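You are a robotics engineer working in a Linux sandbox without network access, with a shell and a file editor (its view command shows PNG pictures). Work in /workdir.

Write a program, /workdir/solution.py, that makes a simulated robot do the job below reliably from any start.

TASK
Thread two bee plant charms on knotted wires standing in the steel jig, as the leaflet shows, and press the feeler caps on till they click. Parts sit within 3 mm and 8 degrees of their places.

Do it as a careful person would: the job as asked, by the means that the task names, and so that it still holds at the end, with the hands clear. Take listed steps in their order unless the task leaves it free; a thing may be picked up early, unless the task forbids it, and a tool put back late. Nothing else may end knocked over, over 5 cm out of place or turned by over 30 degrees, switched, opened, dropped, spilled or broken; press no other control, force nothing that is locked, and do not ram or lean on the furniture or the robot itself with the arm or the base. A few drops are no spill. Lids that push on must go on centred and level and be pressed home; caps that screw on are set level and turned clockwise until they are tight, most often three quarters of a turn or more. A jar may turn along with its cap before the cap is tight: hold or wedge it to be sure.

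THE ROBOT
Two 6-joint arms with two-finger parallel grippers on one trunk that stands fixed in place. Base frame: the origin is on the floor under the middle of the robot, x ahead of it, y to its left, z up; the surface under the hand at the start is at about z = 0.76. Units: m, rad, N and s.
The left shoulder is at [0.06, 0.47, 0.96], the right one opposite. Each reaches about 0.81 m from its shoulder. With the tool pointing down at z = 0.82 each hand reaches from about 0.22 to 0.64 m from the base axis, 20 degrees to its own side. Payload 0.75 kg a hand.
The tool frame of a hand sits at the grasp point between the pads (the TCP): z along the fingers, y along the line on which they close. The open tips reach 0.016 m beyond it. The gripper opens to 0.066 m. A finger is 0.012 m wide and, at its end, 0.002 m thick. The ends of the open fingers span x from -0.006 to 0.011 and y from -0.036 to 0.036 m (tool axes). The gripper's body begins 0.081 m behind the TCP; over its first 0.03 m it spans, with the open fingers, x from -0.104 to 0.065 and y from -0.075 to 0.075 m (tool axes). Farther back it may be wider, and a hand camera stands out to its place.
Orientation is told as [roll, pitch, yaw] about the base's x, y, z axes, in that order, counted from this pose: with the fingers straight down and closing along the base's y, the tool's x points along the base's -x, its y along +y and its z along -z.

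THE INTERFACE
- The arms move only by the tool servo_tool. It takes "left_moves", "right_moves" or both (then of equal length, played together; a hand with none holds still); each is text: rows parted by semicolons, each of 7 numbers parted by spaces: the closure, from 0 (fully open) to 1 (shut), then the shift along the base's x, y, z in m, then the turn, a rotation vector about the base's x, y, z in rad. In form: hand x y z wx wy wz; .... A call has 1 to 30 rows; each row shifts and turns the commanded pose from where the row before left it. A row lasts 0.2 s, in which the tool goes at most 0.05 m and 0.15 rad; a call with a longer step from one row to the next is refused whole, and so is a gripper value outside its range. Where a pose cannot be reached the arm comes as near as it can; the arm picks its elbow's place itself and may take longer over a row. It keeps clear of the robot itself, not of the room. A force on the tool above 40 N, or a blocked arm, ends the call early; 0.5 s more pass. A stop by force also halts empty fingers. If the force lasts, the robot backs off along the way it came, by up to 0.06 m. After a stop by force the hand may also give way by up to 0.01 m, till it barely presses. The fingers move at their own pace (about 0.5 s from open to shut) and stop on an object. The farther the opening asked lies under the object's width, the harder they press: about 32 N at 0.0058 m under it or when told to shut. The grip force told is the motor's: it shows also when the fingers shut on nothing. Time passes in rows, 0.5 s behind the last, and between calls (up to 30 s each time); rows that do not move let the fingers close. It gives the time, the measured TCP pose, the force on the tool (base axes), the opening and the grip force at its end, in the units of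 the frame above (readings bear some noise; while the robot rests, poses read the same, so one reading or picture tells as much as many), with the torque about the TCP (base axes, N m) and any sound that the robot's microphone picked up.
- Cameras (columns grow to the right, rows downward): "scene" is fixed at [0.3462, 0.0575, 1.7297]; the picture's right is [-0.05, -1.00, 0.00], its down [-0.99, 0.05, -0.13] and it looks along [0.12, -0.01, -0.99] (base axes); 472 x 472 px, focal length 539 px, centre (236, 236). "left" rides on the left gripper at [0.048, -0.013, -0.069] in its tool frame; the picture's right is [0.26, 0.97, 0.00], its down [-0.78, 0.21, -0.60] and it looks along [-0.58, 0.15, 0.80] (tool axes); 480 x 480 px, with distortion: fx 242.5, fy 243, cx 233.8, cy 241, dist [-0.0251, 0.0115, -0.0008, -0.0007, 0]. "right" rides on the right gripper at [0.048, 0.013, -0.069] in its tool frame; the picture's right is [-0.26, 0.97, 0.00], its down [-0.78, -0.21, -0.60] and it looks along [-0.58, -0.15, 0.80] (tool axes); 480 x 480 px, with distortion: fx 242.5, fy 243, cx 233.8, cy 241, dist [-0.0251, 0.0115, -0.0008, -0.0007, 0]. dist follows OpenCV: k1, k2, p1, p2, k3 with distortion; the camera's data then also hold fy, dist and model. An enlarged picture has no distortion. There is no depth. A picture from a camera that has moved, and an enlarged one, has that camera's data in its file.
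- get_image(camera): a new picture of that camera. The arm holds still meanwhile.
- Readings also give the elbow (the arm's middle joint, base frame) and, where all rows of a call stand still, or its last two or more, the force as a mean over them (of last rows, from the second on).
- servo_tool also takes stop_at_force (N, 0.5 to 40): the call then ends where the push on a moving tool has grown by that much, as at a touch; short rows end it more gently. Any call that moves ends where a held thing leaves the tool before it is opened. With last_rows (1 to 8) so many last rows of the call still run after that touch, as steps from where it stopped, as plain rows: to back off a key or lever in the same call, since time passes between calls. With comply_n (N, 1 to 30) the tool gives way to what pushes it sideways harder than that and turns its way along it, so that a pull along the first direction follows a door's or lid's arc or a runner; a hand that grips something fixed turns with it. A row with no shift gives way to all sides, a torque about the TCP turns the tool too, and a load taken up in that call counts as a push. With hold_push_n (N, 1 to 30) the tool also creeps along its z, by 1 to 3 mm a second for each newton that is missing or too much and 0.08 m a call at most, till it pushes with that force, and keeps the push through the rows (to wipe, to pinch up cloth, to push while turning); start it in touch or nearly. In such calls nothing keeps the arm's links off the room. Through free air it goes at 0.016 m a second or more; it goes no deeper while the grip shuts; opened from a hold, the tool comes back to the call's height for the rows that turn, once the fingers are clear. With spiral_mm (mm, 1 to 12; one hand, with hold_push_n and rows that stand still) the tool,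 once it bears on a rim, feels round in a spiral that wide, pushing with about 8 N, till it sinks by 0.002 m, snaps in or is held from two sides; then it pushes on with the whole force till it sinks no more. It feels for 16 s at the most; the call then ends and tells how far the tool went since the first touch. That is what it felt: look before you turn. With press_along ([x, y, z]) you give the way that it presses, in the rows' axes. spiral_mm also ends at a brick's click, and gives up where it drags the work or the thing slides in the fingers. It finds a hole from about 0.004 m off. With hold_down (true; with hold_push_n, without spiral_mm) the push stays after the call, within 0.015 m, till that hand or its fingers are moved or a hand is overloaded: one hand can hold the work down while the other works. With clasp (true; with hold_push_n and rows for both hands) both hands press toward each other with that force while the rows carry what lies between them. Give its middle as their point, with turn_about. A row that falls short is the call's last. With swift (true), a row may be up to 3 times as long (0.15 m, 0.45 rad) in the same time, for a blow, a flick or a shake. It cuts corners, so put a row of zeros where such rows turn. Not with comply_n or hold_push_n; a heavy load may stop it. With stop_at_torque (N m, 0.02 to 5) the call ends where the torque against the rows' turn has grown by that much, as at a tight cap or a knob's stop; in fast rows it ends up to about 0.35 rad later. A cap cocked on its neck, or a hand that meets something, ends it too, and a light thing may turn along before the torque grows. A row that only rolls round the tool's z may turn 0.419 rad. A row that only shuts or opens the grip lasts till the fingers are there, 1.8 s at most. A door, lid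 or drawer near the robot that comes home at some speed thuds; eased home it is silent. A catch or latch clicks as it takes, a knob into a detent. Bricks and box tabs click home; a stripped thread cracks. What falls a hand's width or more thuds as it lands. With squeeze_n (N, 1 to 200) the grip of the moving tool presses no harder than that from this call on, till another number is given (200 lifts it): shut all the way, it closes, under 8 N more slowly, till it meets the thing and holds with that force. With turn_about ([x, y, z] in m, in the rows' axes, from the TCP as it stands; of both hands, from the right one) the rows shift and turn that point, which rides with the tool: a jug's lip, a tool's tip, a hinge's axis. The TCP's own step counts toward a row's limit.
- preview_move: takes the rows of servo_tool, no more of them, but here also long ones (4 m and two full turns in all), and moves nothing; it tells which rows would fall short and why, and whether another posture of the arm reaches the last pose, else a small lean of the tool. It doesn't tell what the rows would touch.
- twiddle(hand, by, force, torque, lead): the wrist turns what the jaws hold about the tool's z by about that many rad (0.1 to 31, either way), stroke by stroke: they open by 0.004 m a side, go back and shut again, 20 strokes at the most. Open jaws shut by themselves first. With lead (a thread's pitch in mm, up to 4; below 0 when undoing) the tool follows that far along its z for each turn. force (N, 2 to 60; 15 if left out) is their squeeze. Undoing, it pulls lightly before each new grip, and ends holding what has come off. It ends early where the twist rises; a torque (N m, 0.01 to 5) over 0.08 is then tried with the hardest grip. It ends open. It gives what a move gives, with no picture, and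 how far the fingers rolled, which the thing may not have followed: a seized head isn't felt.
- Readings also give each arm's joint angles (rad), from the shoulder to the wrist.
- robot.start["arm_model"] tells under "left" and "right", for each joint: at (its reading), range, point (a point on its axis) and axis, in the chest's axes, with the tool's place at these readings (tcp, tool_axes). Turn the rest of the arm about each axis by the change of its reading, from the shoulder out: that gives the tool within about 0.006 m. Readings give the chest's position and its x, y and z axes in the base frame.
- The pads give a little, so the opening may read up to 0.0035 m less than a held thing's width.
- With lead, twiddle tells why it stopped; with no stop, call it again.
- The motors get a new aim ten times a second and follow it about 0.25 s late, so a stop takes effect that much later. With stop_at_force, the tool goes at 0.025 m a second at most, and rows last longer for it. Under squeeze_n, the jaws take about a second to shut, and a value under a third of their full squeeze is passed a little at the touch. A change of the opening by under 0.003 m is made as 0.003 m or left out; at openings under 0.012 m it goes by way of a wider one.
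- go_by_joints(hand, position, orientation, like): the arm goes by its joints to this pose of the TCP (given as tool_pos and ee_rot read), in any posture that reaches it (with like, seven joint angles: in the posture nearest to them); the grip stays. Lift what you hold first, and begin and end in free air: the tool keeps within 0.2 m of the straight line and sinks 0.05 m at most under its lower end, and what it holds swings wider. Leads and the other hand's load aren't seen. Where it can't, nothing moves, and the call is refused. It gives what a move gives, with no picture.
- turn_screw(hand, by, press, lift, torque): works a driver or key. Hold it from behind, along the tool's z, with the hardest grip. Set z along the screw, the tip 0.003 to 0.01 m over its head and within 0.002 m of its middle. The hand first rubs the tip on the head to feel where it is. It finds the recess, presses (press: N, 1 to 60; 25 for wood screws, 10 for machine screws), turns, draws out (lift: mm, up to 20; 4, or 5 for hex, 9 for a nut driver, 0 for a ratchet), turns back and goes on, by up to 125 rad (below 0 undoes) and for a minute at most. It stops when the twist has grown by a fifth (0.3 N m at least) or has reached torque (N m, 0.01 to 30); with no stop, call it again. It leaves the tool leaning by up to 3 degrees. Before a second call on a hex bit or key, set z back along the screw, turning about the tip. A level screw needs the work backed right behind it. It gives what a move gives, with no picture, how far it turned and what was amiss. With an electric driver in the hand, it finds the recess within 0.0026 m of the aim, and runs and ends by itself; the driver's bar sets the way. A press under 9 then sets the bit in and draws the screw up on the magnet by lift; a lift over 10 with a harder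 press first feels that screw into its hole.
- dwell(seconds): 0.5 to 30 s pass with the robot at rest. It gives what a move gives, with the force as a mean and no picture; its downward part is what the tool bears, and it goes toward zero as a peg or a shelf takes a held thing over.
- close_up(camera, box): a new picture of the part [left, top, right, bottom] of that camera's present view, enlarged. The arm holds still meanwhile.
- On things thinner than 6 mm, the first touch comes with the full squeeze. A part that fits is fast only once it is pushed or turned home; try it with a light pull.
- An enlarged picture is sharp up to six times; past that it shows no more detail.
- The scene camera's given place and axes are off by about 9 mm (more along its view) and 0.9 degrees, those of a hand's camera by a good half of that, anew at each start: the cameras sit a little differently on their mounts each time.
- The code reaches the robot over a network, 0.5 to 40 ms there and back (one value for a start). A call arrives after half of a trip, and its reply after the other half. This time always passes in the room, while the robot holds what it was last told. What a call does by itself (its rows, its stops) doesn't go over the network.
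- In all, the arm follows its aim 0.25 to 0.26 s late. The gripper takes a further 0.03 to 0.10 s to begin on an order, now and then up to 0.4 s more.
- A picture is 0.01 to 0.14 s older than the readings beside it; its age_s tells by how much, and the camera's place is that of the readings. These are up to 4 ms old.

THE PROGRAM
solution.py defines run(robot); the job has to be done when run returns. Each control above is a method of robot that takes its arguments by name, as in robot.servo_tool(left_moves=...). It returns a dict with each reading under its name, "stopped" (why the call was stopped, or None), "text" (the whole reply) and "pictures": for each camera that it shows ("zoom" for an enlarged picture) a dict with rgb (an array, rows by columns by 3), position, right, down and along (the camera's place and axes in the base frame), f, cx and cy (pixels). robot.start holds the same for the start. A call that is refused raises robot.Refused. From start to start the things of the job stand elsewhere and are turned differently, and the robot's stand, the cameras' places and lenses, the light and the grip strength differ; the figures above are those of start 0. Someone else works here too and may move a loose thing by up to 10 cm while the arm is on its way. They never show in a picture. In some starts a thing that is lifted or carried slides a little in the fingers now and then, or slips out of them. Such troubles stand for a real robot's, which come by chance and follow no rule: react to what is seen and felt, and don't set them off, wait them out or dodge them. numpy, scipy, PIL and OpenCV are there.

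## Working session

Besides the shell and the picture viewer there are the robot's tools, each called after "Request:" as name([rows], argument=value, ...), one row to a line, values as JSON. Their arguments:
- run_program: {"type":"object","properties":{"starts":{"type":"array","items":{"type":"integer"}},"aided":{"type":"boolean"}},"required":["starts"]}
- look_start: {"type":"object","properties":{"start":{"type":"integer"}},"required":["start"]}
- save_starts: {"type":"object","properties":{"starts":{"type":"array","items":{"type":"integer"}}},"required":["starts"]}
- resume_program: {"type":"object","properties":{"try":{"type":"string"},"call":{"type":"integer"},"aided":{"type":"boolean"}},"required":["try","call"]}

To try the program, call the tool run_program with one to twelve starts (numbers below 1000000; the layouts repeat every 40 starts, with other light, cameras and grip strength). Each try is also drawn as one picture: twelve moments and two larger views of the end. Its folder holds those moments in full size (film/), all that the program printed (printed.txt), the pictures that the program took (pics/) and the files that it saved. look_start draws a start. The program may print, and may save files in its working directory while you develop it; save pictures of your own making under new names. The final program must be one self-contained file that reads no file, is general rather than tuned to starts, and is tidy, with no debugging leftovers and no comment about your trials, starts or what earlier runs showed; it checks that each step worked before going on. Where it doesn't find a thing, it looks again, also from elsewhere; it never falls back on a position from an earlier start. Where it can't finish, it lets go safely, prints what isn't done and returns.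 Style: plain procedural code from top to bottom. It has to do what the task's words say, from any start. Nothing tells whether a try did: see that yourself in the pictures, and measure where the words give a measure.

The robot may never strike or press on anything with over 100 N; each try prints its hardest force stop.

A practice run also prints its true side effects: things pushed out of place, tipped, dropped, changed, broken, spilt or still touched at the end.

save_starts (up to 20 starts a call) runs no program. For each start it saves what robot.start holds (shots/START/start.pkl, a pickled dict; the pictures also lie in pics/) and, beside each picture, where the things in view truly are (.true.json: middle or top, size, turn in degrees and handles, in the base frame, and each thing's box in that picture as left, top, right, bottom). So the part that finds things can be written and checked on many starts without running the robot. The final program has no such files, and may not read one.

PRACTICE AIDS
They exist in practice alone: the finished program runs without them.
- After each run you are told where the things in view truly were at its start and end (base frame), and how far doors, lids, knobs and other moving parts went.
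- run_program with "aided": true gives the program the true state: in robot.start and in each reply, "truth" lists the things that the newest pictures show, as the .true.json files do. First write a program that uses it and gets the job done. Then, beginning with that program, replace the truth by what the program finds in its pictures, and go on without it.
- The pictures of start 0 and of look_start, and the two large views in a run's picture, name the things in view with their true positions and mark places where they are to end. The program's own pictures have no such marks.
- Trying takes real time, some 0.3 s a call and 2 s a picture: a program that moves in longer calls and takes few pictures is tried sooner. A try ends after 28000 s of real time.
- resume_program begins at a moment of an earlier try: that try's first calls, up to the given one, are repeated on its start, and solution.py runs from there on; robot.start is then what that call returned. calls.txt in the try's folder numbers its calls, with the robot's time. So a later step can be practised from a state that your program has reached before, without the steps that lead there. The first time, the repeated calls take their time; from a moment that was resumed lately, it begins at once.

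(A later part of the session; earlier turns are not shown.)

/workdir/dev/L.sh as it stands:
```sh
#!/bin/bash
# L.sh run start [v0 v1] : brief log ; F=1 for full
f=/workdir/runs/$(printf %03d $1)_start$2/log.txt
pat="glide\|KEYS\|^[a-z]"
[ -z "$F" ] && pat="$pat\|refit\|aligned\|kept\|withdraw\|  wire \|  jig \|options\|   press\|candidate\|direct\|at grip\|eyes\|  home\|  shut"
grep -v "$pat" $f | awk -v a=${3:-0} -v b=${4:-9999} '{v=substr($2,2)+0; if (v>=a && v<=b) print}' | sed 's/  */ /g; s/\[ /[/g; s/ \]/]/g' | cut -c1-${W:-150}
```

```bash
cd /workdir; cat src/55_thread* src/60_run* src/dev_*
```

```text
# ---------------------------------------------------------------- threading and pressing

def mouth_of(kind):
    """The point of a part that goes first: the wire's lower end, or the mouth of a bead's hole."""
    return (-WIRE if kind == "wire" else PROFILES[kind][0][0]) * UP


def entrance(hole):
    """Where the next part goes in: the top of the wire, or else the hole of the jig."""
    return stack(hole)[0]["pose"][:3, 3] if stack(hole) else carry(STATE["jig"], [0, HOLES[hole], JIG_TOP])


def over(thing, hole, turn, height):
    """The tool pose that holds a part upright with its mouth at a height over the entrance."""
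    pose = frame(seat(thing["kind"], hole, turn)[:3, :3], entrance(hole) + height * UP - mouth_of(thing["kind"]))
    return pose @ inverse(thing["grip"])


def watch(hand, thing, hole, turn):
    """Brings the free hand's camera to where it sees the entrance from across the holding hand's line of sight."""
    at, lowest = entrance(hole), SEATS[thing["kind"]] + DROPS[thing["kind"]] + mouth_of(thing["kind"])[2] - entrance(hole)[2]
    postures = [joints_for(hand, over(thing, hole, turn, height)) for height in np.linspace(lowest, 20, 4)[:3]]
    ARM[hand]["sweep"] = [joints for joints in postures if not np.isnan(joints[0])]
    own, into_jig = unit((camera_pose(hand)[:3, 3] - at)[:2]), thing["kind"] == "wire"
    marks = at + np.outer([1, 4, 10, 20, 30, 45] if into_jig else [-12, -6, -3, 0, 3, 10, 17, 22], UP)
    placed = place_camera(OTHER[hand], marks, 50, (120, 330), (10, 55) if into_jig else (-10, 50),
                          lambda sides: 3 * (unit(sides[:, :2]) @ own) ** 2 + 2 * sides[:, 2] ** 2 + 0.5 * sides[:, 1] ** 4, [thing])
    ARM[hand]["sweep"] = []
    return placed


def locate_entrance(hole, views, reach):
    """Finds the jig, or the wire at a hole, in views that are taken as exact. False if one of them doesn't show it."""
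    views, standing = [dict(view, slack=0.1) for view in views], stack(hole)
    if not standing:
        fit = fit_jig(views, reach)
        if shown_by_all(fit, 20):
            STATE["jig"] = fit["pose"]
        return shown_by_all(fit, 20)
    seen = False
    if standing[-1]["kind"] in ("wings", "head"):
        fit = refit(standing[-1], views, reach, 0.05)
        if shown_by_all(fit, 12):
            STATE["jig"] = shift((fit["pose"][2, 3] - standing[-1]["pose"][2, 3]) * UP) @ STATE["jig"]
            lean_through(hole, fit["pose"][:3, 3])
            seen, reach = True, 1.2
    fit = fit_wire(standing[0], views, reach)
    if shown_by_all(fit, 8):
        lean_through(hole, fit["pose"][:3, 3])
    return seen or shown_by_all(fit, 8)


def measure(hand, thing, hole, reach):
    """Looks with both hands whether the held part has slid, and where the entrance is. False if that isn't seen."""
    if not ARM[hand]["held"]:
        return False
    kind, span = thing["kind"], watching_span(thing) + 25 * (thing["kind"] == "wire")
    at = (entrance(hole) + middle_of(thing)) / 2 - 6 * UP
    views = [look(hand, at, span, 0.02), aligned(look(OTHER[hand], at, span), hand)]
    kept = refine(kind, thing["pose"], views, (1e-3,) * 3 + (0.02,) * 3, [thing], (0.8, 0.5, 0.35, 0.35))
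    fit = refit(thing, views, 2.5, 0.15)
    log("  kept", kept["scores"], round(kept["evidence"]), kept["offsets"][1])  #DEV
    if believed(fit, 20) and fit["evidence"] > 1.15 * kept["evidence"] + 3:
        log("  SLID")  #DEV
        regard_as(hand, fit["pose"])
    else:
        fit = kept
    if fit["scores"][1] > SURE:
        views[1] = dict(views[1], centre=views[1]["centre"] + fit["offsets"][1] * scale_at(views[1], at))
    return locate_entrance(hole, views, reach) and fit["score"] > 0.5


def enter(hand, thing, hole, turn):
    """Brings the held part's mouth down through the entrance, anew each time that it comes to bear on something."""
    mouth = mouth_of(thing["kind"])
    for attempt in range(4):
        if not measure(hand, thing, hole, 6):
            break
        straight(hand, over(thing, hole, turn, 14))
        glide(hand, carry(thing["grip"], mouth), entrance(hole) + 6 * UP, 3, 1.5, -UP)
        if measure(hand, thing, hole, 3):
            aside = spin(2, RNG.uniform(0, 7))[:3, 0] * 0.5 * (attempt > 1)
            glide(hand, carry(thing["grip"], mouth), entrance(hole) + aside - 5 * UP, 2.5, 1.2, -UP)
            seen = measure(hand, thing, hole, 4)
            place = carry(thing["pose"], mouth) - entrance(hole)
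            log("  in", seen, place, STATE["reply"][hand + "_force"])  #DEV
            if clicked() or (seen and place[2] < -2.8 and length(place[:2]) < 1.8):
                return True
        height = (carry(thing["pose"], mouth) - entrance(hole))[2]
        move_off(hand, (18 - height) * UP, max(6 - height, 3))
    return False


def clicked():
    return "snap" in STATE["heard"] or "click" in STATE["heard"]


def press(hand, tip, lowest):
    """Presses a tool point straight down, ever harder, until there is a click or it has come down to a height."""
    arm, start = ARM[hand], carry(tool_pose(hand), tip)
    for _ in range(16):
        place, per_joint = tip_slopes(hand, tip)
        log("   press", place, STATE["reply"][hand + "_force"], STATE["heard"])  #DEV
        if clicked() or place[2] < lowest or STATE["reply"][hand + "_force"][2] > 28:
            break
        back = arm["base"][:3, :3].T @ (start - place) * [0.6, 0.6, 0]
        aim = arm["aim"] + per_joint @ (-2.2 * UP) / STIFFNESS + np.linalg.solve(jacobian(hand, arm["aim"]), np.r_[0, 0, 0, back])
        if not send_aims(hand, np.linspace(arm["aim"], aim, 3)[1:]):
            break
    relax(hand)


def set_home(hand, thing, hole, turn, drop):
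    """Takes a held part that is on its wire down to a height over its seat, or presses it on if it is a cap, and lets go."""
    rest, mouth = seat(thing["kind"], hole, turn), mouth_of(thing["kind"])
    if thing["kind"] == "cap" and hole not in STATE["capped"]:
        press(hand, thing["grip"][:3, 3], SEATS["cap"] - 1.5)
        if clicked():
            STATE["capped"].append(hole)
    way = carry(rest, mouth) + drop * UP - carry(thing["pose"], mouth)
    way[2] *= thing["kind"] != "cap"
    if length(way) > 1.2 and ARM[hand]["held"]:
        glide(hand, carry(thing["grip"], mouth), carry(thing["pose"], mouth) + way, 5, 1.0)
    log("  home", show(thing["pose"]), STATE["reply"][hand + "_force"])  #DEV
    let_go(hand, rest)


def thread(hand, thing, hole, turn):
    """Threads the held part at a hole, or stands a wire in it. False if the part stays in the hand or isn't there afterwards."""
    STATE["heard"] = ""
    log("thread", thing["kind"], hand, hole, round(np.degrees(turn)), "tool z", over(thing, hole, turn, 20)[:3, 2], "x", over(thing, hole, turn, 20)[:3, 0])  #DEV
    if not (park(OTHER[hand]) and travel(hand, joints_for(hand, over(thing, hole, turn, 20))) and ARM[hand]["held"]):
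        return False
    entered = any(watch(hand, thing, hole, turn) and enter(hand, thing, hole, turn) for _ in range(2) if ARM[hand]["held"])
    if entered:
        set_home(hand, thing, hole, turn, DROPS[thing["kind"]])
        forget(thing)
    STATE["jig"] = shift(-STATE["jig"][2, 3] * UP) @ STATE["jig"]
    lean_through(hole, entrance(hole))
    if entered and seen_in_place(thing["kind"], hole):
        return True
    find_jig()
    return entered and seen_in_place(thing["kind"], hole)


def wrong_turn(thing):
    """How far a threaded part is turned about the wire from the nearest turn that the leaflet shows."""
    period = 2 * np.pi if thing["kind"] == "head" else np.pi
    return 0 if thing["kind"] in ROUND else (yaw_of(inverse(STATE["jig"]) @ thing["pose"]) + period / 2) % period - period / 2


def fault_of(thing, turn=5.0, distance=2.2):
    """What is wrong with a threaded part, given how many degrees and mm it may be off; None if nothing is."""
    off = carry(inverse(seat(thing["kind"], thing["hole"])), thing["pose"][:3, 3])
    if thing["kind"] == "cap" and thing["hole"] not in STATE["capped"]:
        return "has not clicked"
    if abs(np.degrees(wrong_turn(thing))) > turn:
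        return "is turned by %.0f degrees" % np.degrees(wrong_turn(thing))
    if abs(off[2]) > distance or (thing["kind"] == "cap" and length(off) > distance):
        return "is %.1f mm from its place" % length(off)
    return None


def reseat(thing):
    """Takes hold of a threaded part again, sets it right and looks at it."""
    picks = {hand: pick_cost(hand, thing, all_but(thing)) for hand in HANDS}
    cost, hand, number = best_pick(picks, dict.fromkeys(HANDS, np.where(GRIPS[thing["kind"]]["free"], 0, np.inf)))
    STATE["heard"] = ""
    log("reseat", thing["kind"], fault_of(thing), cost)  #DEV
    if np.isfinite(cost) and grasp(hand, thing, picks, number):
        fit = refit(thing, [own_view(hand, thing)], 1, 0.05)
        if believed(fit, 20):
            regard_as(hand, fit["pose"])
        turn = yaw_of(inverse(STATE["jig"]) @ thing["pose"]) - wrong_turn(thing)
        straight(hand, nudged(thing["pose"], np.r_[-np.clip(wrong_turn(thing), -0.6, 0.6) * UP, 0, 0, 0]) @ inverse(thing["grip"]), 3)
        set_home(hand, thing, thing["hole"], turn, 0.3)
    forget(thing)
    STATE["things"].append(thing)
    thing["doubt"] = 2
    if not inspect(thing) and thing is stack(thing["hole"])[-1]:
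        forget(thing)


# ---------------------------------------------------------------- the job

NAMES = dict(wire="wire", tail="tail bead", body="body bead", collar="collar bead", wings="pair of wings", head="head bead", cap="feeler cap")
AWKWARD = 3.5  # the cost from which a grip is too narrow or strained to count on


def prepare():
    """Calibrates both arms on the board and finds the parts. False if the board isn't seen well enough."""
    views = []
    for hand in HANDS:
        park(OTHER[hand])
        seen = calibrate_arm(hand) or calibrate_arm(hand)
        if not seen:
            return False
        views += seen
    for side in (1, -1):
        for kind, place in (("wire", [*BLOCKS[0], 133.3]), ("tail", [-50, 105, 20.3]), ("collar", [-50, 155, 19.5])):
            STATE["things"].append(dict(kind=kind, pose=shift(np.multiply(place, [1, side, 1])), doubt=2))
    survey(views)
    for kind in missing():
        find_parts(kind)
    return True


def cost_when_due(thing):
    """The cost of taking a loose part at its step, when the wires stand in the jig with the earlier parts on them."""
    earlier = ORDER[:ORDER.index(thing["kind"])]
    stacks = [dict(kind=kind, pose=seat(kind, hole)) for kind in earlier for hole in (0, 1)]
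    return least_pick_cost(thing, stacks + [other for other in all_but(thing) if other["kind"] not in earlier])


def fetch_hemmed_in():
    """Moves those loose parts into the open that would be out of reach once both wires stand in the jig."""
    for kind in ("body", "wings", "head", "cap"):
        for attempt in range(6):
            for thing in find_parts(kind):
                if thing.get("judged") is not thing["pose"]:
                    thing.update(judged=thing["pose"], hemmed=cost_when_due(thing) > AWKWARD, stuck=False)
            hemmed = [thing for thing in parts(kind) if thing["hemmed"] and not thing["stuck"]]
            if not hemmed:
                break
            thing = hemmed[0]
            picks = {hand: pick_cost(hand, thing, all_but(thing)) for hand in HANDS}
            cost, hand, number = best_pick(picks, dict.fromkeys(HANDS, 0))
            log("HEMMED", kind, show(thing["pose"]), cost)  #DEV
            if cost > AWKWARD + attempt and push_free(thing):
                continue
            if not np.isfinite(cost):
                thing["stuck"] = True
            elif take(hand, thing, picks, number):
                study(hand, thing)
                if ARM[hand]["held"] and not lay_down(hand, int(hand == "right")):
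                    return False
    for thing in STATE["things"]:
        thing["stuck"] = False
    return True


def hindrance(wire, hole):
    """How hard the parts that are still hemmed in would be to take with this wire standing at this hole."""
    after = all_but(wire) + [dict(kind="wire", pose=seat("wire", hole))]
    return sum(min(least_pick_cost(thing, [other for other in after if other is not thing]), 10)
               for thing in STATE["things"] if thing.get("hemmed"))


def choose_next(kind, plans):
    """Which loose part of a kind goes to which hole next: cost, hand, grip's number, part, hole, and all grips' costs."""
    options = []
    for thing in parts(kind):
        picks = {hand: pick_cost(hand, thing, all_but(thing)) for hand in HANDS}
        for hole in open_holes(kind):
            if hole not in plans:
                plans[hole] = plan_relays(thing, hole)["from_grip"]
            options.append((*best_pick(picks, plans[hole]), thing, hole, picks))

    def total(option):
        rest = [other[0] for other in options if other[3] is not option[3] and other[4] != option[4]]
        extra = hindrance(option[3], option[4]) if kind == "wire" and rest else 0
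        return 1.05 * min(option[0], 40) + min(rest + [20]) + extra

    log("options", [(round(option[0], 1), option[1], option[3]["pose"][:2, 3].round(), option[4]) for option in options])  #DEV
    return min(options, key=total)


def add_part(kind):
    """Gets one more part of a kind to its place. False if it can't."""
    done, plans = len(parts(kind, True)), {}
    for attempt in range(12):
        if not find_parts(kind) or len(parts(kind, True)) > done:
            break
        cost, hand, number, thing, hole, picks = choose_next(kind, plans)
        narrow = not np.isfinite(cost) or picks[hand][0][number] > AWKWARD + attempt
        if narrow and kind != "wire" and push_free(thing):
            continue
        if not np.isfinite(cost):
            thing["doubt"] = 2
        elif take(hand, thing, picks, number):
            for _ in range(6 if kind == "wire" else 2):
                if not ARM[hand]["held"] or not study(hand, thing):
                    continue
                (cost,), (turn,) = thread_cost(hand, thing, hole, present_grip(thing))
                log("direct", cost)  #DEV
                if cost > 4 + attempt + 9 * (kind == "wire") or thread(hand, thing, hole, turn):
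                    break
            if ARM[hand]["held"] and (kind == "wire" or not lay_down(hand, hole)):
                break
        if len(parts(kind, True)) > done:
            break
    return len(parts(kind, True)) > done


def set_right(kind):
    """Corrects the threaded parts of a kind where they don't sit as they should. True if any had to be touched."""
    touched = False
    for _ in range(3):
        for thing in parts(kind, True):
            if fault_of(thing):
                reseat(thing)
                touched = True
    return touched


def assemble():
    """The leaflet's steps in their order, each for both charms. Ends early at a step that can't be done."""
    for kind in ORDER:
        for _ in range(4):
            if len(parts(kind, True)) < 2:
                log("=====", kind, len(parts(kind, True)), round(time.process_time()))  #DEV
                if (kind == "wire" and not fetch_hemmed_in()) or not add_part(kind):
                    return
                set_right(kind)
        if len(parts(kind, True)) < 2:
            return
    for _ in range(3):
        touched = False
        for kind in ("cap", "wings", "head"):
            for thing in parts(kind, True):
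                thing["doubt"] = 1
                inspect(thing)
            touched |= set_right(kind)
        if not touched:
            break


def stand_back():
    """Sets down what a hand still holds and takes both hands clear."""
    for hand in HANDS:
        if ARM[hand]["held"]:
            lay_down(hand, 0)
    for hand in HANDS * 2:
        park(hand)


def report():
    faults = ["%d of 2 are in place: %s" % (len(parts(kind, True)), NAMES[kind]) for kind in ORDER if len(parts(kind, True)) < 2]
    faults += ["a %s %s" % (NAMES[thing["kind"]], fault_of(thing, 8, 3)) for thing in stack(0) + stack(1) if fault_of(thing, 8, 3)]
    print("Not done: " + "; ".join(faults) if faults else "Both charms are threaded and their caps have clicked on.")


def run(robot):
    wake(robot)
    try:
        if prepare():
            assemble()
        else:
            print("The board was not seen well enough to start.")
    except robot.Refused as refusal:
        print("The robot refused a call:", refusal)
    stand_back()
    report()
import pickle, time
np.set_printoptions(precision=2, suppress=True, linewidth=200, legacy="1.25")
TRACE, VIEWS, LOGF = [], [], []
def log(*a):
    LOGF.append("%6.1f v%d " % (STATE["reply"]["clock"] if "reply" in STATE else 0, len(VIEWS)) + " ".join(str(x) for x in a))
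    open("log.txt", "w").write("\n".join(LOGF) + "\n")
def keep(view, **more):
    v = dict(view, slopes=None, rgb=cv2.imencode(".png", np.uint8(view["rgb"]))[1], clock=STATE["reply"]["clock"], **more)
    v["cal"] = {h: {k: ARM[h][k] for k in ("base", "offsets", "mount")} for h in HANDS}
    view["n"] = v["n"] = len(VIEWS)
    VIEWS.append(v)
def dump(**more):
    pickle.dump(dict(views=VIEWS, trace=TRACE, arm=ARM, state={k: v for k, v in STATE.items() if k not in ("robot", "reply")}, **more), open("dump.pkl", "wb"))

def note(hand, reply):
    import re
    if reply["stopped"]: log("STOPPED", hand, reply["stopped"])
    new = set(reply) - STATE.setdefault("keys", set(reply)); STATE["keys"] |= new
    if new: log("KEYS", {k: reply[k] for k in new})
    m = re.findall(r"[^.\n]*(?:click|thud|sound|hear|short)[^.\n]*", reply["text"])
    if m: log("TEXT", m)
def show(pose):
    return "%s yaw %.1f tilt %.1f" % (pose[:3, 3], np.degrees(np.arctan2(pose[1, 0], pose[0, 0])), np.degrees(np.arccos(np.clip(pose[2, 2], -1, 1))))
def mark(views, kind, fit):
    for v, o in zip(views, fit["offsets"]):
        if "n" in v: VIEWS[v["n"]].setdefault("marks", []).append((kind, fit["pose"], o + (v["centre"] - VIEWS[v["n"]]["centre"]) / scale_at(v, fit["pose"][:3, 3]), fit["score"]))
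def realign(view, pose):
    VIEWS[view["n"]]["pose"] = pose
def keep_map(grid, votes):
    STATE["maps"] = STATE.get("maps", 0) + 1
    cv2.imwrite("map%d.png" % STATE["maps"], np.uint8(np.clip(votes[..., [2, 0, 1]] * 300, 0, 255)))
main = run
def run(robot):
    try:
        main(robot)
        for hole in (0, 1):
            for t in stack(hole): log("END", t["kind"], show(t["pose"]))
        log("cpu", time.process_time())
    except Exception:
        import traceback; log(traceback.format_exc()); raise
    finally:
        for t in STATE["things"]: t.pop("views", None)
        dump()
```

```bash
cd /workdir; W=130 dev/L.sh 27 4 | awk 'NR>20' | grep -v "inspect\|studied" | head -150
```

```text
 413.7 v54 HEMMED head [102.75 31.13 6.46] yaw -68.3 tilt 178.9 inf
 449.2 v58 grasp wire left [51.87 96.69 132.02] yaw 0.0 tilt 1.1 width 5 open 14 cost 0.0 tool z [0.72 -0.01 -0.7] x [-0.7 -0.01 -
 506.1 v63 thread wire left 1 0 tool z [0.71 -0. -0.71] x [-0.71 0. -0.71]
 528.1 v65 SLID
 542.2 v69 SLID
 542.2 v69 in True [0.02 -0.13 -4.77] [-3.4, 5.4, 1.5]
 574.3 v71 ===== wire 1 88
 574.3 v71 HEMMED head [102.75 31.13 6.46] yaw -68.3 tilt 178.9 1.253949437312802
 574.3 v71 grasp head left [102.75 31.13 6.46] yaw -68.3 tilt 178.9 width 13 open 22 cost 1.3 tool z [0.46 -0.16 -0.87] x [-0.82 0
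 635.9 v76 lay down [-68. 284. 10.03] yaw 42.3 tilt 174.7 26.0
 648.7 v76 laid [-68.88 285.13 8.92] yaw 42.6 tilt 174.9 [-3.3, 1.8, 0.7]
 691.3 v80 grasp wire right [52.47 -96.89 133.41] yaw -0.0 tilt 1.2 width 5 open 14 cost 0.0 tool z [0.87 0.01 -0.49] x [-0.49 0.0
 752.6 v85 thread wire right 0 24 tool z [0.79 0.36 -0.49] x [-0.46 -0.19 -0.87]
 780.1 v91 SLID
 780.1 v91 in True [-0.15 -0.51 -4.42] [-0.8, -0.6, 1.4]
 814.8 v93 ===== tail 0 111
 840.2 v97 grasp tail left [-50.39 105.35 20.4] yaw 35.3 tilt 0.2 width 12 open 21 cost 0.0 tool z [0.58 0.41 -0.71] x [-0.58 -0.4
 896.7 v103 thread tail left 0 0 tool z [0.72 -0.01 -0.69] x [-0.69 -0.01 -0.72]
 928.0 v109 SLID
 928.0 v109 in True [0.28 0.32 -5.24] [0.1, -0.6, 1.3]
 962.9 v111 ===== tail 1 123
 962.9 v111 grasp tail right [-50.12 -105.46 20.22] yaw -0.8 tilt 0.5 width 12 open 21 cost 0.0 tool z [0.7 -0.01 -0.71] x [-0.71 
1026.6 v117 thread tail right 1 12 tool z [0.7 0.17 -0.69] x [-0.68 -0.12 -0.72]
1064.8 v123 in True [0.23 -0.22 -3.84] [0.2, -0.7, 2.5]
1106.8 v125 ===== body 0 131
1106.8 v125 grasp body right [8.3 -254.92 11.61] yaw -7.6 tilt 0.3 width 14 open 23 cost 0.0 tool z [0.7 -0.09 -0.71] x [-0.7 0.09
1171.9 v131 thread body right 1 12 tool z [0.69 0.16 -0.71] x [-0.69 -0.14 -0.71]
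1201.6 v133 SLID
1215.8 v137 in True [-0.2 0.06 -4.32] [0.8, 0.7, 1.2]
1251.0 v139 ===== body 1 153
1251.0 v139 grasp body left [-76.24 222.74 7.74] yaw 86.8 tilt 95.8 width 14 open 23 cost 0.3 tool z [-0.03 -0.47 -0.88] x [0.05 0
1288.8 v144 thread body left 0 84 tool z [-0.08 -0.91 -0.4] x [-0.06 -0.4 0.92]
1381.0 v157 thread body left 0 156 tool z [0.86 -0.36 -0.35] x [0.32 -0.15 0.94]
1450.0 v167 lay down [-98. 236. 7.] yaw 164.6 tilt 90.0 2.1
1465.6 v167 laid [-97.57 236.03 7.63] yaw 8.3 tilt 90.1 [-2.5, 2.0, 7.9]
1490.8 v169 grasp body left [-98.21 234.73 7.55] yaw -131.6 tilt 95.0 width 14 open 23 cost 0.3 tool z [0.31 0.35 -0.89] x [0.59 0
1537.6 v174 thread body left 0 84 tool z [-0.13 -0.86 -0.49] x [0.07 0.49 -0.87]
1573.0 v176 SLID
1593.7 v180 SLID
1593.7 v180 in True [0.22 0.54 -4.46] [-2.1, 1.6, 0.6]
1625.1 v182 ===== collar 0 201
1653.0 v186 grasp collar left [-50.34 155.34 20.02] yaw 2.5 tilt 2.6 width 14 open 23 cost 0.0 tool z [0.7 0.06 -0.71] x [-0.71 0.
1714.2 v192 thread collar left 0 0 tool z [0.67 0.01 -0.74] x [-0.74 0.02 -0.67]
1737.1 v194 SLID
1748.1 v198 in True [0.75 0.03 -4.21] [1.1, -1.8, 1.0]
1779.9 v200 ===== collar 1 214
1779.9 v200 grasp collar right [-49.94 -155.31 19.81] yaw -0.8 tilt 1.0 width 14 open 23 cost 0.0 tool z [0.71 -0.02 -0.71] x [-0.
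1822.7 v205 thread collar right 1 0 tool z [0.66 0.04 -0.75] x [-0.75 0.03 -0.66]
1858.3 v211 in True [-0.43 0.82 -0.42] [4.6, 7.6, 4.5]
1880.8 v217 in True [0.33 -0.66 -4.69] [-1.0, -0.9, 0.9]
1928.6 v221 ===== wings 0 227
1928.6 v221 grasp wings right [-63.94 -226.25 6.27] yaw 132.2 tilt 0.0 width 55 open 61 cost 1.8 tool z [-0.53 0.59 -0.61] x [0.41
2009.3 v227 thread wings right 1 0 tool z [0.81 -0. -0.59] x [-0.59 -0.01 -0.81]
2049.5 v233 in True [-0.03 0.02 -6.01] [-3.8, -5.2, 0.8]
2087.9 v235 ===== wings 1 255
2087.9 v235 grasp wings left [-96.37 -3.85 5.44] yaw -98.6 tilt 91.1 width 18 open 24 cost 1.4 tool z [0.01 -0.02 -1.] x [0.27 0.9
2142.3 v240 thread wings left 0 0 tool z [0.98 -0.19 -0.01] x [-0.19 -0.98 -0.01]
2179.4 v246 in True [-0.98 -0.01 -5.05] [-2.3, 1.7, 1.6]
2209.9 v248 ===== head 0 279
2209.9 v248 grasp head left [-129.12 33.6 6.43] yaw -74.6 tilt 0.3 width 13 open 22 cost 0.6 tool z [-0.51 -0.34 -0.79] x [0.66 0.
2277.7 v253 thread head left 1 0 tool z [0.17 -0.57 -0.81] x [-0.28 0.76 -0.59]
2312.0 v257 SLID
2320.1 v259 SLID
2320.1 v259 in True [-0.59 -0.68 -5.64] [1.8, -1.5, 0.7]
2357.5 v261 ===== head 1 304
2357.5 v261 grasp head left [-68.54 284.83 7.17] yaw 42.4 tilt 178.5 width 13 open 22 cost 0.5 tool z [-0.54 0.29 -0.79] x [-0.68 
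2431.6 v266 lay down [-68. 254. 10.03] yaw 167.3 tilt 115.0 26.0
2443.1 v266 laid [-68.87 254.04 8.83] yaw 167.2 tilt 115.2 [-2.5, 1.3, 0.9]
2471.6 v269 grasp head left [-69.58 255.67 7.52] yaw 168.9 tilt 121.1 width 13 open 22 cost 0.0 tool z [-0.04 -0.02 -1.] x [-0.02 
2549.9 v274 lay down [-68. 254. 10.03] yaw 178.9 tilt 95.7 26.0
2561.5 v274 laid [-68.35 254.22 9.26] yaw 178.8 tilt 95.5 [-2.3, 0.0, 2.7]
2595.3 v278 grasp head left [-68.86 255.71 7.68] yaw 178.4 tilt 98.2 width 13 open 22 cost 0.5 tool z [-0.02 -0.62 -0.78] x [-0.04
2660.6 v283 lay down [-122. 44. 6.8] yaw 114.0 tilt 90.0 6.2
2670.6 v283 laid [-119.99 42.4 7.1] yaw 114.3 tilt 89.5 [4.9, -3.0, 6.2]
2702.3 v286 grasp head left [-119.36 42.45 6.9] yaw 109.2 tilt 99.4 width 13 open 22 cost 0.7 tool z [-0.5 -0.17 -0.85] x [0.78 0.
2762.6 v291 lay down [-50. -34. 16.9] yaw -114.0 tilt 90.0 2.7
2774.1 v291 laid [-48.52 -35.15 17.26] yaw -113.9 tilt 90.8 [0.5, -0.5, 9.3]
2798.8 v293 grasp head left [-49.54 -35.82 17.05] yaw -120.0 tilt 98.6 width 13 open 22 cost 0.7 tool z [0.45 -0.26 -0.86] x [0.77
2854.2 v298 thread head left 0 0 tool z [-0.28 -0.89 -0.36] x [0.26 0.29 -0.92]
2879.5 v300 SLID
2898.0 v304 in True [0.06 -0.78 -4.72] [-4.5, 1.8, 0.4]
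2934.6 v306 reseat head is turned by 5 degrees 2.0210993377437478e-13
2934.6 v306 grasp head left [12.28 35.76 121.75] yaw 5.2 tilt 0.6 width 13 open 22 cost 0.0 tool z [-0.21 -0.9 -0.38] x [-0.07 -0.
3010.8 v312 reseat head is turned by 9 degrees 2.0210993377437478e-13
3010.8 v312 grasp head left [12.49 35.84 121.75] yaw 8.5 tilt 1.5 width 13 open 22 cost 0.0 tool z [-0.17 -0.95 -0.25] x [-0.02 -0
3069.7 v317 ===== cap 0 413
3069.7 v317 grasp cap left [-140.08 99.2 6.56] yaw -123.3 tilt 105.6 width 11 open 20 cost 0.6 tool z [-0.33 -0.52 -0.79] x [-0.42
3126.9 v322 thread cap left 0 0 tool z [0.91 0.2 -0.37] x [-0.36 -0.08 -0.93]
3158.1 v324 SLID
3172.4 v328 in False [0.12 0.65 -4.29] [-1.4, 1.8, 1.4]
3203.1 v334 in False [-0.15 0.24 -4.04] [0.4, -0.4, 1.3]
3227.8 v340 in False [-0.12 0.17 -4.59] [-0.5, 2.1, 1.8]
3251.4 v346 in False [-0.11 -0.88 -4.48] [-2.5, 3.1, 1.2]
3276.9 v352 in True [0.17 -0.48 -4.56] [-2.6, 3.1, 3.1]
3313.5 v354 reseat cap has not clicked 2.0210993377437478e-13
3313.5 v354 grasp cap left [9.77 37.58 135.65] yaw 178.5 tilt 0.8 width 11 open 20 cost 0.0 tool z [0.58 0.39 -0.71] x [0.58 0.41 
3322.7 v354 fell short left [0.95 0.91 0.65 -0.74 1.61 -1.64] [0.95 0.88 0.72 -0.76 1.57 -1.61] clock: 3322.7
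3380.4 v359 reseat cap has not clicked 2.0210993377437478e-13
3380.4 v359 grasp cap left [7.61 37.93 135.82] yaw -179.9 tilt 1.6 width 11 open 20 cost 0.0 tool z [0.59 0.41 -0.7] x [0.55 0.43 
3429.2 v363 TEXT ['heard: snap']
3452.5 v365 reseat cap is 2.5 mm from its place 2.0210993377437478e-13
3452.5 v365 grasp cap left [7.22 34.4 134.65] yaw -0.1 tilt 1.3 width 11 open 20 cost 0.0 tool z [0.66 0.3 -0.69] x [-0.63 -0.28 -
3497.5 v370 ===== cap 1 480
3497.5 v370 grasp cap right [-73.27 -68.38 16.65] yaw 1.1 tilt 112.3 width 11 open 20 cost 1.1 tool z [0.7 0.11 -0.7] x [0.67 0.25
3569.5 v375 lay down [-50. -46. 16.4] yaw 84.0 tilt 105.0 3.7
3593.0 v375 laid [-50.53 -45.29 16.83] yaw 85.2 tilt 104.8 [-2.2, -2.2, 5.5]
3624.5 v377 grasp cap right [-50.32 -45.21 16.41] yaw 83.9 tilt 105.3 width 11 open 20 cost 0.6 tool z [0.07 0.61 -0.79] x [0.08 0
3689.6 v382 lay down [-50. -46. 16.4] yaw 96.0 tilt 105.0 4.0
3702.3 v382 laid [-49.94 -45.44 16.65] yaw 94.7 tilt 105.7 [-3.0, -3.7, 5.1]
3731.5 v384 grasp cap right [-48.82 -45.81 15.99] yaw 96.2 tilt 105.3 width 11 open 20 cost 0.8 tool z [-0.06 0.61 -0.79] x [-0.07
3793.4 v389 lay down [-50. -46. 16.4] yaw 84.0 tilt 105.0 3.9
3804.9 v389 laid [-49.66 -45.04 16.95] yaw 82.4 tilt 105.5 [-2.4, -3.0, 6.3]
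3830.7 v391 grasp cap right [-50.73 -44.18 16.79] yaw -95.2 tilt 105.4 width 11 open 20 cost 0.5 tool z [0.05 0.61 -0.79] x [0.07 
3885.4 v396 lay down [-50. -46. 16.4] yaw 180.0 tilt 105.0 4.4
3905.2 v396 laid [-50.65 -46.11 17.47] yaw -178.9 tilt 105.3 [-2.0, -3.0, 5.9]
3940.4 v398 grasp cap right [-51.8 -45.79 15.99] yaw -178.2 tilt 104.7 width 11 open 20 cost 0.8 tool z [0.6 0.02 -0.8] x [0.8 0.0
4015.7 v403 lay down [-50. -46. 16.4] yaw -168.0 tilt 105.0 3.7
4034.0 v403 laid [-48.97 -44.92 17.36] yaw -169.0 tilt 104.9 [-2.8, -4.5, 4.8]
4070.1 v405 grasp cap right [-49.55 -44.99 16.12] yaw 11.4 tilt 105.2 width 11 open 20 cost 0.8 tool z [0.6 0.12 -0.79] x [0.77 0.
4136.8 v410 lay down [-50. -46. 16.4] yaw 84.0 tilt 105.0 3.9
4160.1 v410 laid [-50.03 -45.3 17.12] yaw 84.1 tilt 104.8 [0.9, 0.2, 6.5]
4189.4 v412 grasp cap right [-50.03 -45.98 16.57] yaw 85.1 tilt 105.3 width 11 open 20 cost 0.6 tool z [0.06 0.61 -0.79] x [0.09 0
4258.6 v417 lay down [-122. -178. 6.3] yaw 132.0 tilt 105.0 4.4
4268.2 v417 laid [-121.79 -177.67 7.04] yaw 132.6 tilt 105.1 [-4.4, -3.5, 4.5]
4291.8 v419 grasp cap right [-121.67 -177.82 6.58] yaw -48.2 tilt 105.0 width 11 open 20 cost 0.6 tool z [-0.41 0.45 -0.79] x [-0.
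4356.5 v424 lay down [-50. -46. 16.4] yaw -168.0 tilt 105.0 3.8
4378.4 v424 laid [-49.76 -45.72 16.81] yaw -167.1 tilt 105.6 [-1.2, -1.5, 5.3]
4411.7 v426 grasp cap right [-50.65 -45.87 15.94] yaw 9.5 tilt 104.9 width 11 open 20 cost 0.9 tool z [0.6 0.12 -0.79] x [0.78 0.1
4491.2 v431 lay down [-50. -46. 16.4] yaw 96.0 tilt 105.0 4.5
4499.9 v431 laid [-49.76 -44.92 17.37] yaw 96.9 tilt 105.0 [-4.7, -4.3, 6.7]
4530.1 v433 grasp cap right [-49.59 -45.55 15.75] yaw -83.9 tilt 105.0 width 11 open 20 cost 1.0 tool z [-0.06 0.61 -0.79] x [-0.0
4590.0 v438 lay down [-50. -46. 16.4] yaw -84.0 tilt 105.0 3.9
4602.8 v438 laid [-50.01 -46.18 16.82] yaw -83.7 tilt 105.2 [-3.3, -3.2, 6.9]
4630.5 v440 grasp cap right [-48.96 -46.54 16.14] yaw 96.8 tilt 105.3 width 11 open 20 cost 0.8 tool z [-0.06 0.61 -0.79] x [-0.07
4693.1 v445 lay down [-50. -46. 16.4] yaw 84.0 tilt 105.0 3.7
4705.2 v445 laid [-49.88 -44.97 16.88] yaw 84.2 tilt 105.6 [-1.4, -2.4, 4.9]
4735.9 v447 grasp cap right [-50.51 -45.63 16.05] yaw -93.8 tilt 105.3 width 11 open 20 cost 0.8 tool z [0.05 0.61 -0.79] x [0.08 
4808.6 v452 lay down [-50. -46. 16.4] yaw -96.0 tilt 105.0 3.8
4821.5 v452 laid [-49.13 -44.53 16.26] yaw -97.9 tilt 105.6 [-3.3, -3.7, 4.2]
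4838.6 v452 END wire [11.08 38.03 135.24] yaw -0.1 tilt 1.9
4838.6 v452 END tail [10.14 36.25 73.38] yaw -0.1 tilt 1.9
4838.6 v452 END body [10.38 36.71 89.37] yaw -1.7 tilt 1.9
4838.6 v452 END collar [10.61 37.14 104.26] yaw 1.9 tilt 1.9
4838.6 v452 END wings [10.73 37.37 112.25] yaw -1.1 tilt 1.9
4838.6 v452 END head [10.88 37.66 122.25] yaw 2.6 tilt 1.9
4838.6 v452 END cap [11.68 33.53 134.31] yaw 149.2 tilt 1.5
4838.6 v452 END wire [8.56 -36.37 135.29] yaw -0.0 tilt 0.8
4838.6 v452 END tail [9.02 -35.65 73.4] yaw -0.4 tilt 0.8
4838.6 v452 END body [8.91 -35.83 89.39] yaw -6.7 tilt 0.8
4838.6 v452 END collar [8.79 -36.01 104.29] yaw 0.4 tilt 0.8
```

```bash
cd /workdir; W=150 dev/L.sh 27 5 110 290 | head -120; ls runs/027_start5; cat runs/027_start5/printed.txt
```

```text
1003.0 v112 studied [-68.47 48.13 204.] yaw 54.1 tilt 106.6 [-1.41 -1.05 1.45 -0.96 0.16 -0.84] [0.83 0.74 0.86] 182 [49. 25. 27. 22. 31. 20. 9.]
1003.0 v112 thread body right 1 0 tool z [0.7 0.09 -0.71] x [-0.7 -0.15 -0.7]
1042.2 v118 in True [0.34 -0.12 -4.39] [-3.1, -3.0, 0.8]
1080.8 v120 inspect body [5.17 -36.65 88.51] yaw -2.2 tilt 1.7 0.79 [0.85 0.73] 134 [9. 19. 27. 23. 41. 0. 15.]
1080.8 v120 ===== body 1 120
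1080.8 v120 grasp body left [76.45 123.91 21.9] yaw 151.2 tilt 0.5 width 14 open 23 cost 0.0 tool z [0.26 -0.56 -0.79] x [-0.33 0.71 -0.62]
1129.8 v125 studied [-72.4 49.85 204.19] yaw 25.3 tilt 113.5 [0.12 0.87 -0.07 0.14 -0.12 -0.31] [0.81 0.78 0.83] 198 [54. 25. 29. 26. 31. 24. 9.]
1129.8 v125 thread body left 0 120 tool z [0.06 -0.63 -0.78] x [-0.04 0.78 -0.63]
1160.2 v131 in True [0.11 -0.05 -3.88] [-5.2, 4.9, 0.6]
1201.1 v133 inspect body [-9.42 32.09 89.24] yaw 0.2 tilt 1.3 0.8 [0.85 0.74] 138 [11. 20. 29. 25. 41. 0. 13.]
1201.1 v133 ===== collar 0 130
1226.2 v135 inspect collar [-50.2 155.18 20.23] yaw -1.5 tilt 1.7 0.81 [0.79 0.8] 63 [46. 0. 17.]
1242.4 v137 inspect collar [-51.47 -155.44 19.85] yaw -0.1 tilt 1.6 0.87 [0.84 0.87] 75 [50. 0. 25.]
1242.4 v137 grasp collar left [-50.2 155.18 20.23] yaw -1.5 tilt 1.7 width 14 open 23 cost 0.0 tool z [0.62 0. -0.78] x [-0.78 0.03 -0.62]
1290.5 v142 studied [-68.55 52.86 200.57] yaw -48.8 tilt 105.2 [-0.04 -2.36 0.02 0.44 -0.08 -0.36] [0.91 0.86 0.79] 87 [53. 25. 9.]
1290.5 v142 thread collar left 0 -24 tool z [0.56 -0.14 -0.82] x [-0.79 0.2 -0.57]
1324.1 v148 in True [1.13 0.21 -4.72] [1.1, -1.5, 1.5]
1330.2 v148 TEXT ['heard: thud']
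1357.7 v150 inspect collar [-5.31 27.67 103.53] yaw -19.8 tilt 8.0 0.33 [0.21 0.44] 3 [-6. 0. 10.]
1376.6 v152 inspect collar [-11.12 29.27 99.28] yaw -0.7 tilt 25.9 0.42 [0.23 0.58] 14 [5. 0. 9.]
1402.1 v156 inspect wire [-12.06 32.17 135.26] yaw 9.4 tilt 1.8 0.76 [0.83 0.66] 80 [67. 12.]
1415.5 v158 inspect wire [5.04 -36.24 135.46] yaw 9.8 tilt 1.3 0.75 [0.78 0.7] 84 [69. 16.]
1424.4 v160 inspect collar [-16.28 35.86 98.98] yaw 4.3 tilt 17.6 0.51 [0.37 0.6] 21 [8. 0. 13.]
1434.1 v162 inspect collar [-6.62 38.47 101.99] yaw -5.7 tilt 12.3 0.36 [0.35 0.37] 7 [-6. 0. 13.]
1452.6 v164 inspect collar [-13.13 32.32 103.06] yaw 6.0 tilt 35.8 0.25 [0.29 0.18] -5 [-13. 4. 5.]
1470.4 v166 inspect collar [-12.04 31.33 96.6] yaw 18.7 tilt 169.0 0.63 [0.61 0.63] 33 [19. 14. 0.]
1482.0 v168 inspect collar [-2.38 -36.34 100.81] yaw -1.7 tilt 157.9 0.4 [0.45 0.33] 11 [6. 5. 0.]
1492.8 v170 inspect collar [2.02 -30.23 102.32] yaw 8.3 tilt 13.9 0.38 [0.18 0.56] 10 [5. 0. 4.]
1561.1 v179 inspect collar [-13.49 29.17 99.98] yaw -0.0 tilt 159.8 0.45 [0.25 0.59] 15 [10. 5. 0.]
1575.3 v181 inspect collar [-16.23 36.84 101.64] yaw 1.4 tilt 15.7 0.39 [0.58 0.13] 10 [5. 0. 5.]
1595.4 v183 inspect collar [3.62 -29.41 100.82] yaw -12.1 tilt 23.4 0.35 [0.33 0.34] 5 [-11. 0. 16.]
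1613.2 v185 inspect collar [7.45 -40.78 102.41] yaw 0.5 tilt 10.2 0.44 [0.25 0.57] 15 [4. 2. 9.]
1678.3 v194 inspect collar [-11.86 34.37 106.6] yaw -14.2 tilt 26.4 0.26 [0.25 0.27] -5 [-14. 0. 9.]
1698.6 v196 inspect collar [-14.77 38.59 102.02] yaw -5.3 tilt 16.8 0.33 [0.52 0.11] 3 [1. 0. 2.]
1710.0 v198 inspect collar [-0.64 -38.73 99.11] yaw 14.4 tilt 162.5 0.32 [0.49 0.08] 2 [3. -1. 0.]
1725.0 v200 inspect collar [3.61 -29.09 102.29] yaw 14.7 tilt 22.3 0.35 [0.52 0.16] 6 [6. 0. 0.]
1775.0 v208 inspect collar [-13.51 29.77 97.74] yaw -5.4 tilt 159.3 0.42 [0.24 0.55] 12 [8. 4. 0.]
1781.3 v208 fell short right [0.95 0.87 0.85 -0.37 1.15 1.61] [0.95 0.83 0.94 -0.37 1.09 1.62] clock: 1781.3
1798.7 v210 inspect collar [-16.44 39.69 101.81] yaw -14.2 tilt 21.6 0.32 [0.48 0.13] 3 [-0. 0. 3.]
1813.0 v212 inspect collar [-3.11 -36.46 100.06] yaw -7.7 tilt 166.9 0.34 [0.45 0.22] 5 [-2. 7. 0.]
1830.8 v214 inspect collar [3.99 -37.79 96.14] yaw 8.4 tilt 163.8 0.62 [0.72 0.41] 21 [16. 4. 0.]
1879.4 v221 grasp collar right [-51.47 -155.44 19.85] yaw -0.1 tilt 1.6 width 14 open 23 cost 0.0 tool z [0.72 -0.01 -0.69] x [-0.69 -0.01 -0.72]
1935.9 v227 studied [-70.94 48.19 202.22] yaw 45.4 tilt 106.1 [1.67 -1.74 -1.51 0.47 -0.26 -0.27] [0.85 0.83 0.75] 84 [52. 25. 7.]
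1935.9 v227 thread collar right 0 0 tool z [0.66 0.13 -0.74] x [-0.73 -0.12 -0.67]
1970.5 v233 in True [0.46 -0.56 -6.03] [1.4, 2.6, 1.0]
2002.4 v235 inspect collar [-11.35 33.56 103.29] yaw 10.4 tilt 175.3 0.7 [0.65 0.73] 42 [27. 15. 0.]
2002.4 v235 ===== collar 1 204
2015.4 v237 inspect collar [-2.33 -41.06 98.61] yaw 12.7 tilt 24.0 0.43 [0.24 0.58] 12 [2. 10. 1.]
2030.4 v239 inspect collar [2.23 -30.43 100.83] yaw 4.4 tilt 14.6 0.38 [0.19 0.54] 9 [2. 0. 8.]
2099.8 v249 inspect collar [-3.85 -36.74 101.94] yaw -7.4 tilt 18.3 0.42 [0.48 0.36] 13 [1. 0. 13.]
2121.4 v251 inspect collar [6.84 -37.44 98.38] yaw 1.1 tilt 11.2 0.45 [0.04 0.72] 15 [9. 0. 7.]
2185.8 v260 inspect collar [-0.46 -30.52 99.56] yaw -11.7 tilt 22.7 0.45 [0.44 0.44] 16 [3. 0. 13.]
2199.4 v262 inspect collar [5.8 -37.67 97.5] yaw -0.1 tilt 167.2 0.54 [0.35 0.67] 25 [10. 15. 0.]
2280.8 v272 inspect collar [-0.39 -32.37 98.4] yaw -6.4 tilt 21.9 0.54 [0.57 0.5] 23 [10. 0. 14.]
2296.3 v274 inspect collar [4.63 -41.94 103.35] yaw -4.3 tilt 5.6 0.45 [0.51 0.37] 18 [-1. 0. 19.]
2371.4 v282 END wire [-13.72 32.48 135.24] yaw 9.4 tilt 1.9
2371.4 v282 END tail [-11.78 33.06 73.37] yaw 0.8 tilt 1.9
2371.4 v282 END body [-12.28 32.91 89.37] yaw 0.2 tilt 1.9
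2371.4 v282 END collar [-11.35 33.56 103.29] yaw 10.4 tilt 4.7
2371.4 v282 END wire [5.03 -36.24 135.25] yaw 9.8 tilt 1.8
2371.4 v282 END tail [3.17 -35.79 73.38] yaw -1.3 tilt 1.8
2371.4 v282 END body [3.65 -35.91 89.37] yaw -2.2 tilt 1.8
2371.4 v282 cpu 243.690301133
calls.txt
dump.pkl
film
film.png
log.txt
map1.png
map2.png
map3.png
map4.png
map5.png
map6.png
map7.png
map8.png
map9.png
pics
printed.txt
solution.py
Not done: 1 of 2 are in place: collar bead; 0 of 2 are in place: pair of wings; 0 of 2 are in place: head bead; 0 of 2 are in place: feeler cap
```

```bash
cd /workdir; W=140 dev/L.sh 27 5 44 111 | grep -v studied | head -70; echo; F=1 W=170 dev/L.sh 27 5 142 149 | head -70
```

```text
 387.1 v45 inspect wire [52.58 -97.18 133.27] yaw -0.0 tilt 1.2 0.81 [0.83 0.75] 138 [126. 12.]
 387.1 v45 grasp wire left [52.1 96.83 133.53] yaw 0.0 tilt 1.3 width 5 open 14 cost 0.0 tool z [0.72 -0.01 -0.69] x [-0.69 -0.01 -0.72]
 446.4 v50 thread wire left 0 -12 tool z [0.67 -0.15 -0.72] x [-0.71 0.16 -0.69]
 488.0 v56 in True [0.34 0.11 -3.72] [-1.8, 1.6, 1.4]
 527.1 v58 inspect wire [3.74 35.34 136.57] yaw 0.0 tilt 3.1 0.51 [0.75 0.14] 55 [54. 1.]
 550.3 v60 inspect wire [9.34 32.01 136.7] yaw -0.0 tilt 4.5 0.12 [0.13 0.11] -59 [-56. -3.]
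 570.9 v64 inspect wire [-12.54 32.19 136.72] yaw 9.4 tilt 2.9 0.76 [0.78 0.71] 117 [113. 5.]
 570.9 v64 ===== wire 1 75
 570.9 v64 grasp wire right [52.58 -97.18 133.27] yaw -0.0 tilt 1.2 width 5 open 14 cost 0.0 tool z [0.62 0.01 -0.78] x [-0.78 0.01 -0.62]
 624.4 v69 thread wire right 1 0 tool z [0.58 0.09 -0.81] x [-0.79 -0.14 -0.59]
 659.6 v75 in True [-0.46 0.1 -6.44] [-1.7, -1.1, 0.5]
 689.6 v77 inspect wire [6.54 -36.69 135.37] yaw 9.8 tilt 1.8 0.73 [0.75 0.71] 135 [125. 11.]
 689.6 v77 ===== tail 0 85
 709.1 v79 inspect tail [-50.46 104.89 20.31] yaw 1.0 tilt 0.1 0.77 [0.68 0.84] 92 [33. 0. 21. 23. 15.]
 724.5 v81 inspect tail [-51.18 -105.32 20.36] yaw 23.2 tilt 0.4 0.78 [0.84 0.68] 92 [33. 0. 22. 20. 17.]
 724.5 v81 grasp tail left [-50.46 104.89 20.31] yaw 1.0 tilt 0.1 width 12 open 21 cost 0.0 tool z [0.61 0.01 -0.79] x [-0.79 -0.01 -0.61]
 770.5 v86 thread tail left 0 -96 tool z [0.03 -0.63 -0.77] x [-0.06 0.77 -0.63]
 799.2 v90 SLID
 806.4 v92 SLID
 806.4 v92 in True [-0.01 0.88 -6.4] [2.7, -2.6, 1.0]
 839.6 v94 inspect tail [-9.12 31.79 72.7] yaw 0.8 tilt 4.0 0.77 [0.83 0.69] 67 [37. 1. 14. 5. 10.]
 839.6 v94 ===== tail 1 95
 839.6 v94 grasp tail right [-51.18 -105.32 20.36] yaw 23.2 tilt 0.4 width 12 open 21 cost 0.0 tool z [0.26 0.75 -0.6] x [-0.19 -0.57 -0.8]
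 889.2 v99 thread tail right 1 24 tool z [0.18 0.81 -0.55] x [-0.12 -0.54 -0.83]
 914.9 v101 SLID
 929.4 v105 in True [-0.19 -0.36 -3.88] [-0.9, -1.1, 1.3]
 964.5 v107 inspect tail [2.53 -36.63 73.24] yaw -1.3 tilt 1.6 0.73 [0.67 0.77] 64 [32. 0. 14. 7. 12.]
 964.5 v107 ===== body 0 108
 964.5 v107 grasp body right [-20.24 -123.23 22.05] yaw -2.7 tilt 0.4 width 14 open 23 cost 0.0 tool z [0.7 -0.03 -0.71] x [-0.71 0.03 -0.7]

1290.5 v142 refit collar [-68.55 52.86 200.57] yaw -48.8 tilt 105.2 [2.24 -0.27 0.7 -0.07 0.21 0.53] [0.91 0.86 0.79] 87
1290.5 v142 studied [-68.55 52.86 200.57] yaw -48.8 tilt 105.2 [-0.04 -2.36 0.02 0.44 -0.08 -0.36] [0.91 0.86 0.79] 87 [53. 25. 9.]
1290.5 v142 direct 0.0568566142787829
1290.5 v142 thread collar left 0 -24 tool z [0.56 -0.14 -0.82] x [-0.79 0.2 -0.57]
1313.0 v144 aligned [0.85 0.16 -0.01] 0.67 31
1313.0 v144 refit collar [-9.38 28.93 156.64] yaw -14.3 tilt 6.0 [-5.19 2.89 0.1 0.28 -0.2 -0.07] [0.76 0.62] 35
1313.0 v144 kept [0.73 0.57] 33 [-0.12 -0.1]
1313.0 v144 wire [-7.06 29.98 139.13] yaw 9.4 tilt 2.0 [0.65 0.76] [51.2 105.6] 68
1316.9 v146 aligned [1.06 0.14 0.21] 0.61 31
1316.9 v146 refit collar [-6.53 30.58 146.08] yaw -14.1 tilt 5.4 [-4.93 2.64 0.08 0.38 -0.18 -0.09] [0.74 0.37] 26
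1316.9 v146 kept [0.72 0.36] 25 [-0.12 -0.11]
1316.9 v146 wire [-6.95 30.2 139.42] yaw 9.4 tilt 2.5 [0.69 0.8] [52.8 122.4] 83
1324.1 v148 aligned [0.89 0.16 -0.07] 0.63 39
1324.1 v148 refit collar [-6.19 30.65 134.33] yaw -14.0 tilt 3.9 [-3.72 1.72 0.04 0.38 -0.12 -0.11] [0.73 0.42] 27
1324.1 v148 kept [0.7 0.44] 26 [-0.12 -0.1]
1324.1 v148 wire [-7.64 30.47 139.18] yaw 9.4 tilt 1.8 [0.84 0.8] [40. 93.2] 70
1324.1 v148 in True [1.13 0.21 -4.72] [1.1, -1.5, 1.5]
1329.0 v148 home [-7.51 34.17 116.73] yaw -13.5 tilt 0.3 [1.8, -2.3, 2.0]
1330.2 v148 TEXT ['heard: thud']
1330.2 v148 withdraw [-0.54 -0.16 0.83] [6.14 7.3 8.15 8.86 9.31 8.69 9.19 12.04 15.]
```

```bash
cd /workdir/dev; python dv.py 27 5 "range(142,150)" 0.85 320
```

```text
(no output)
```

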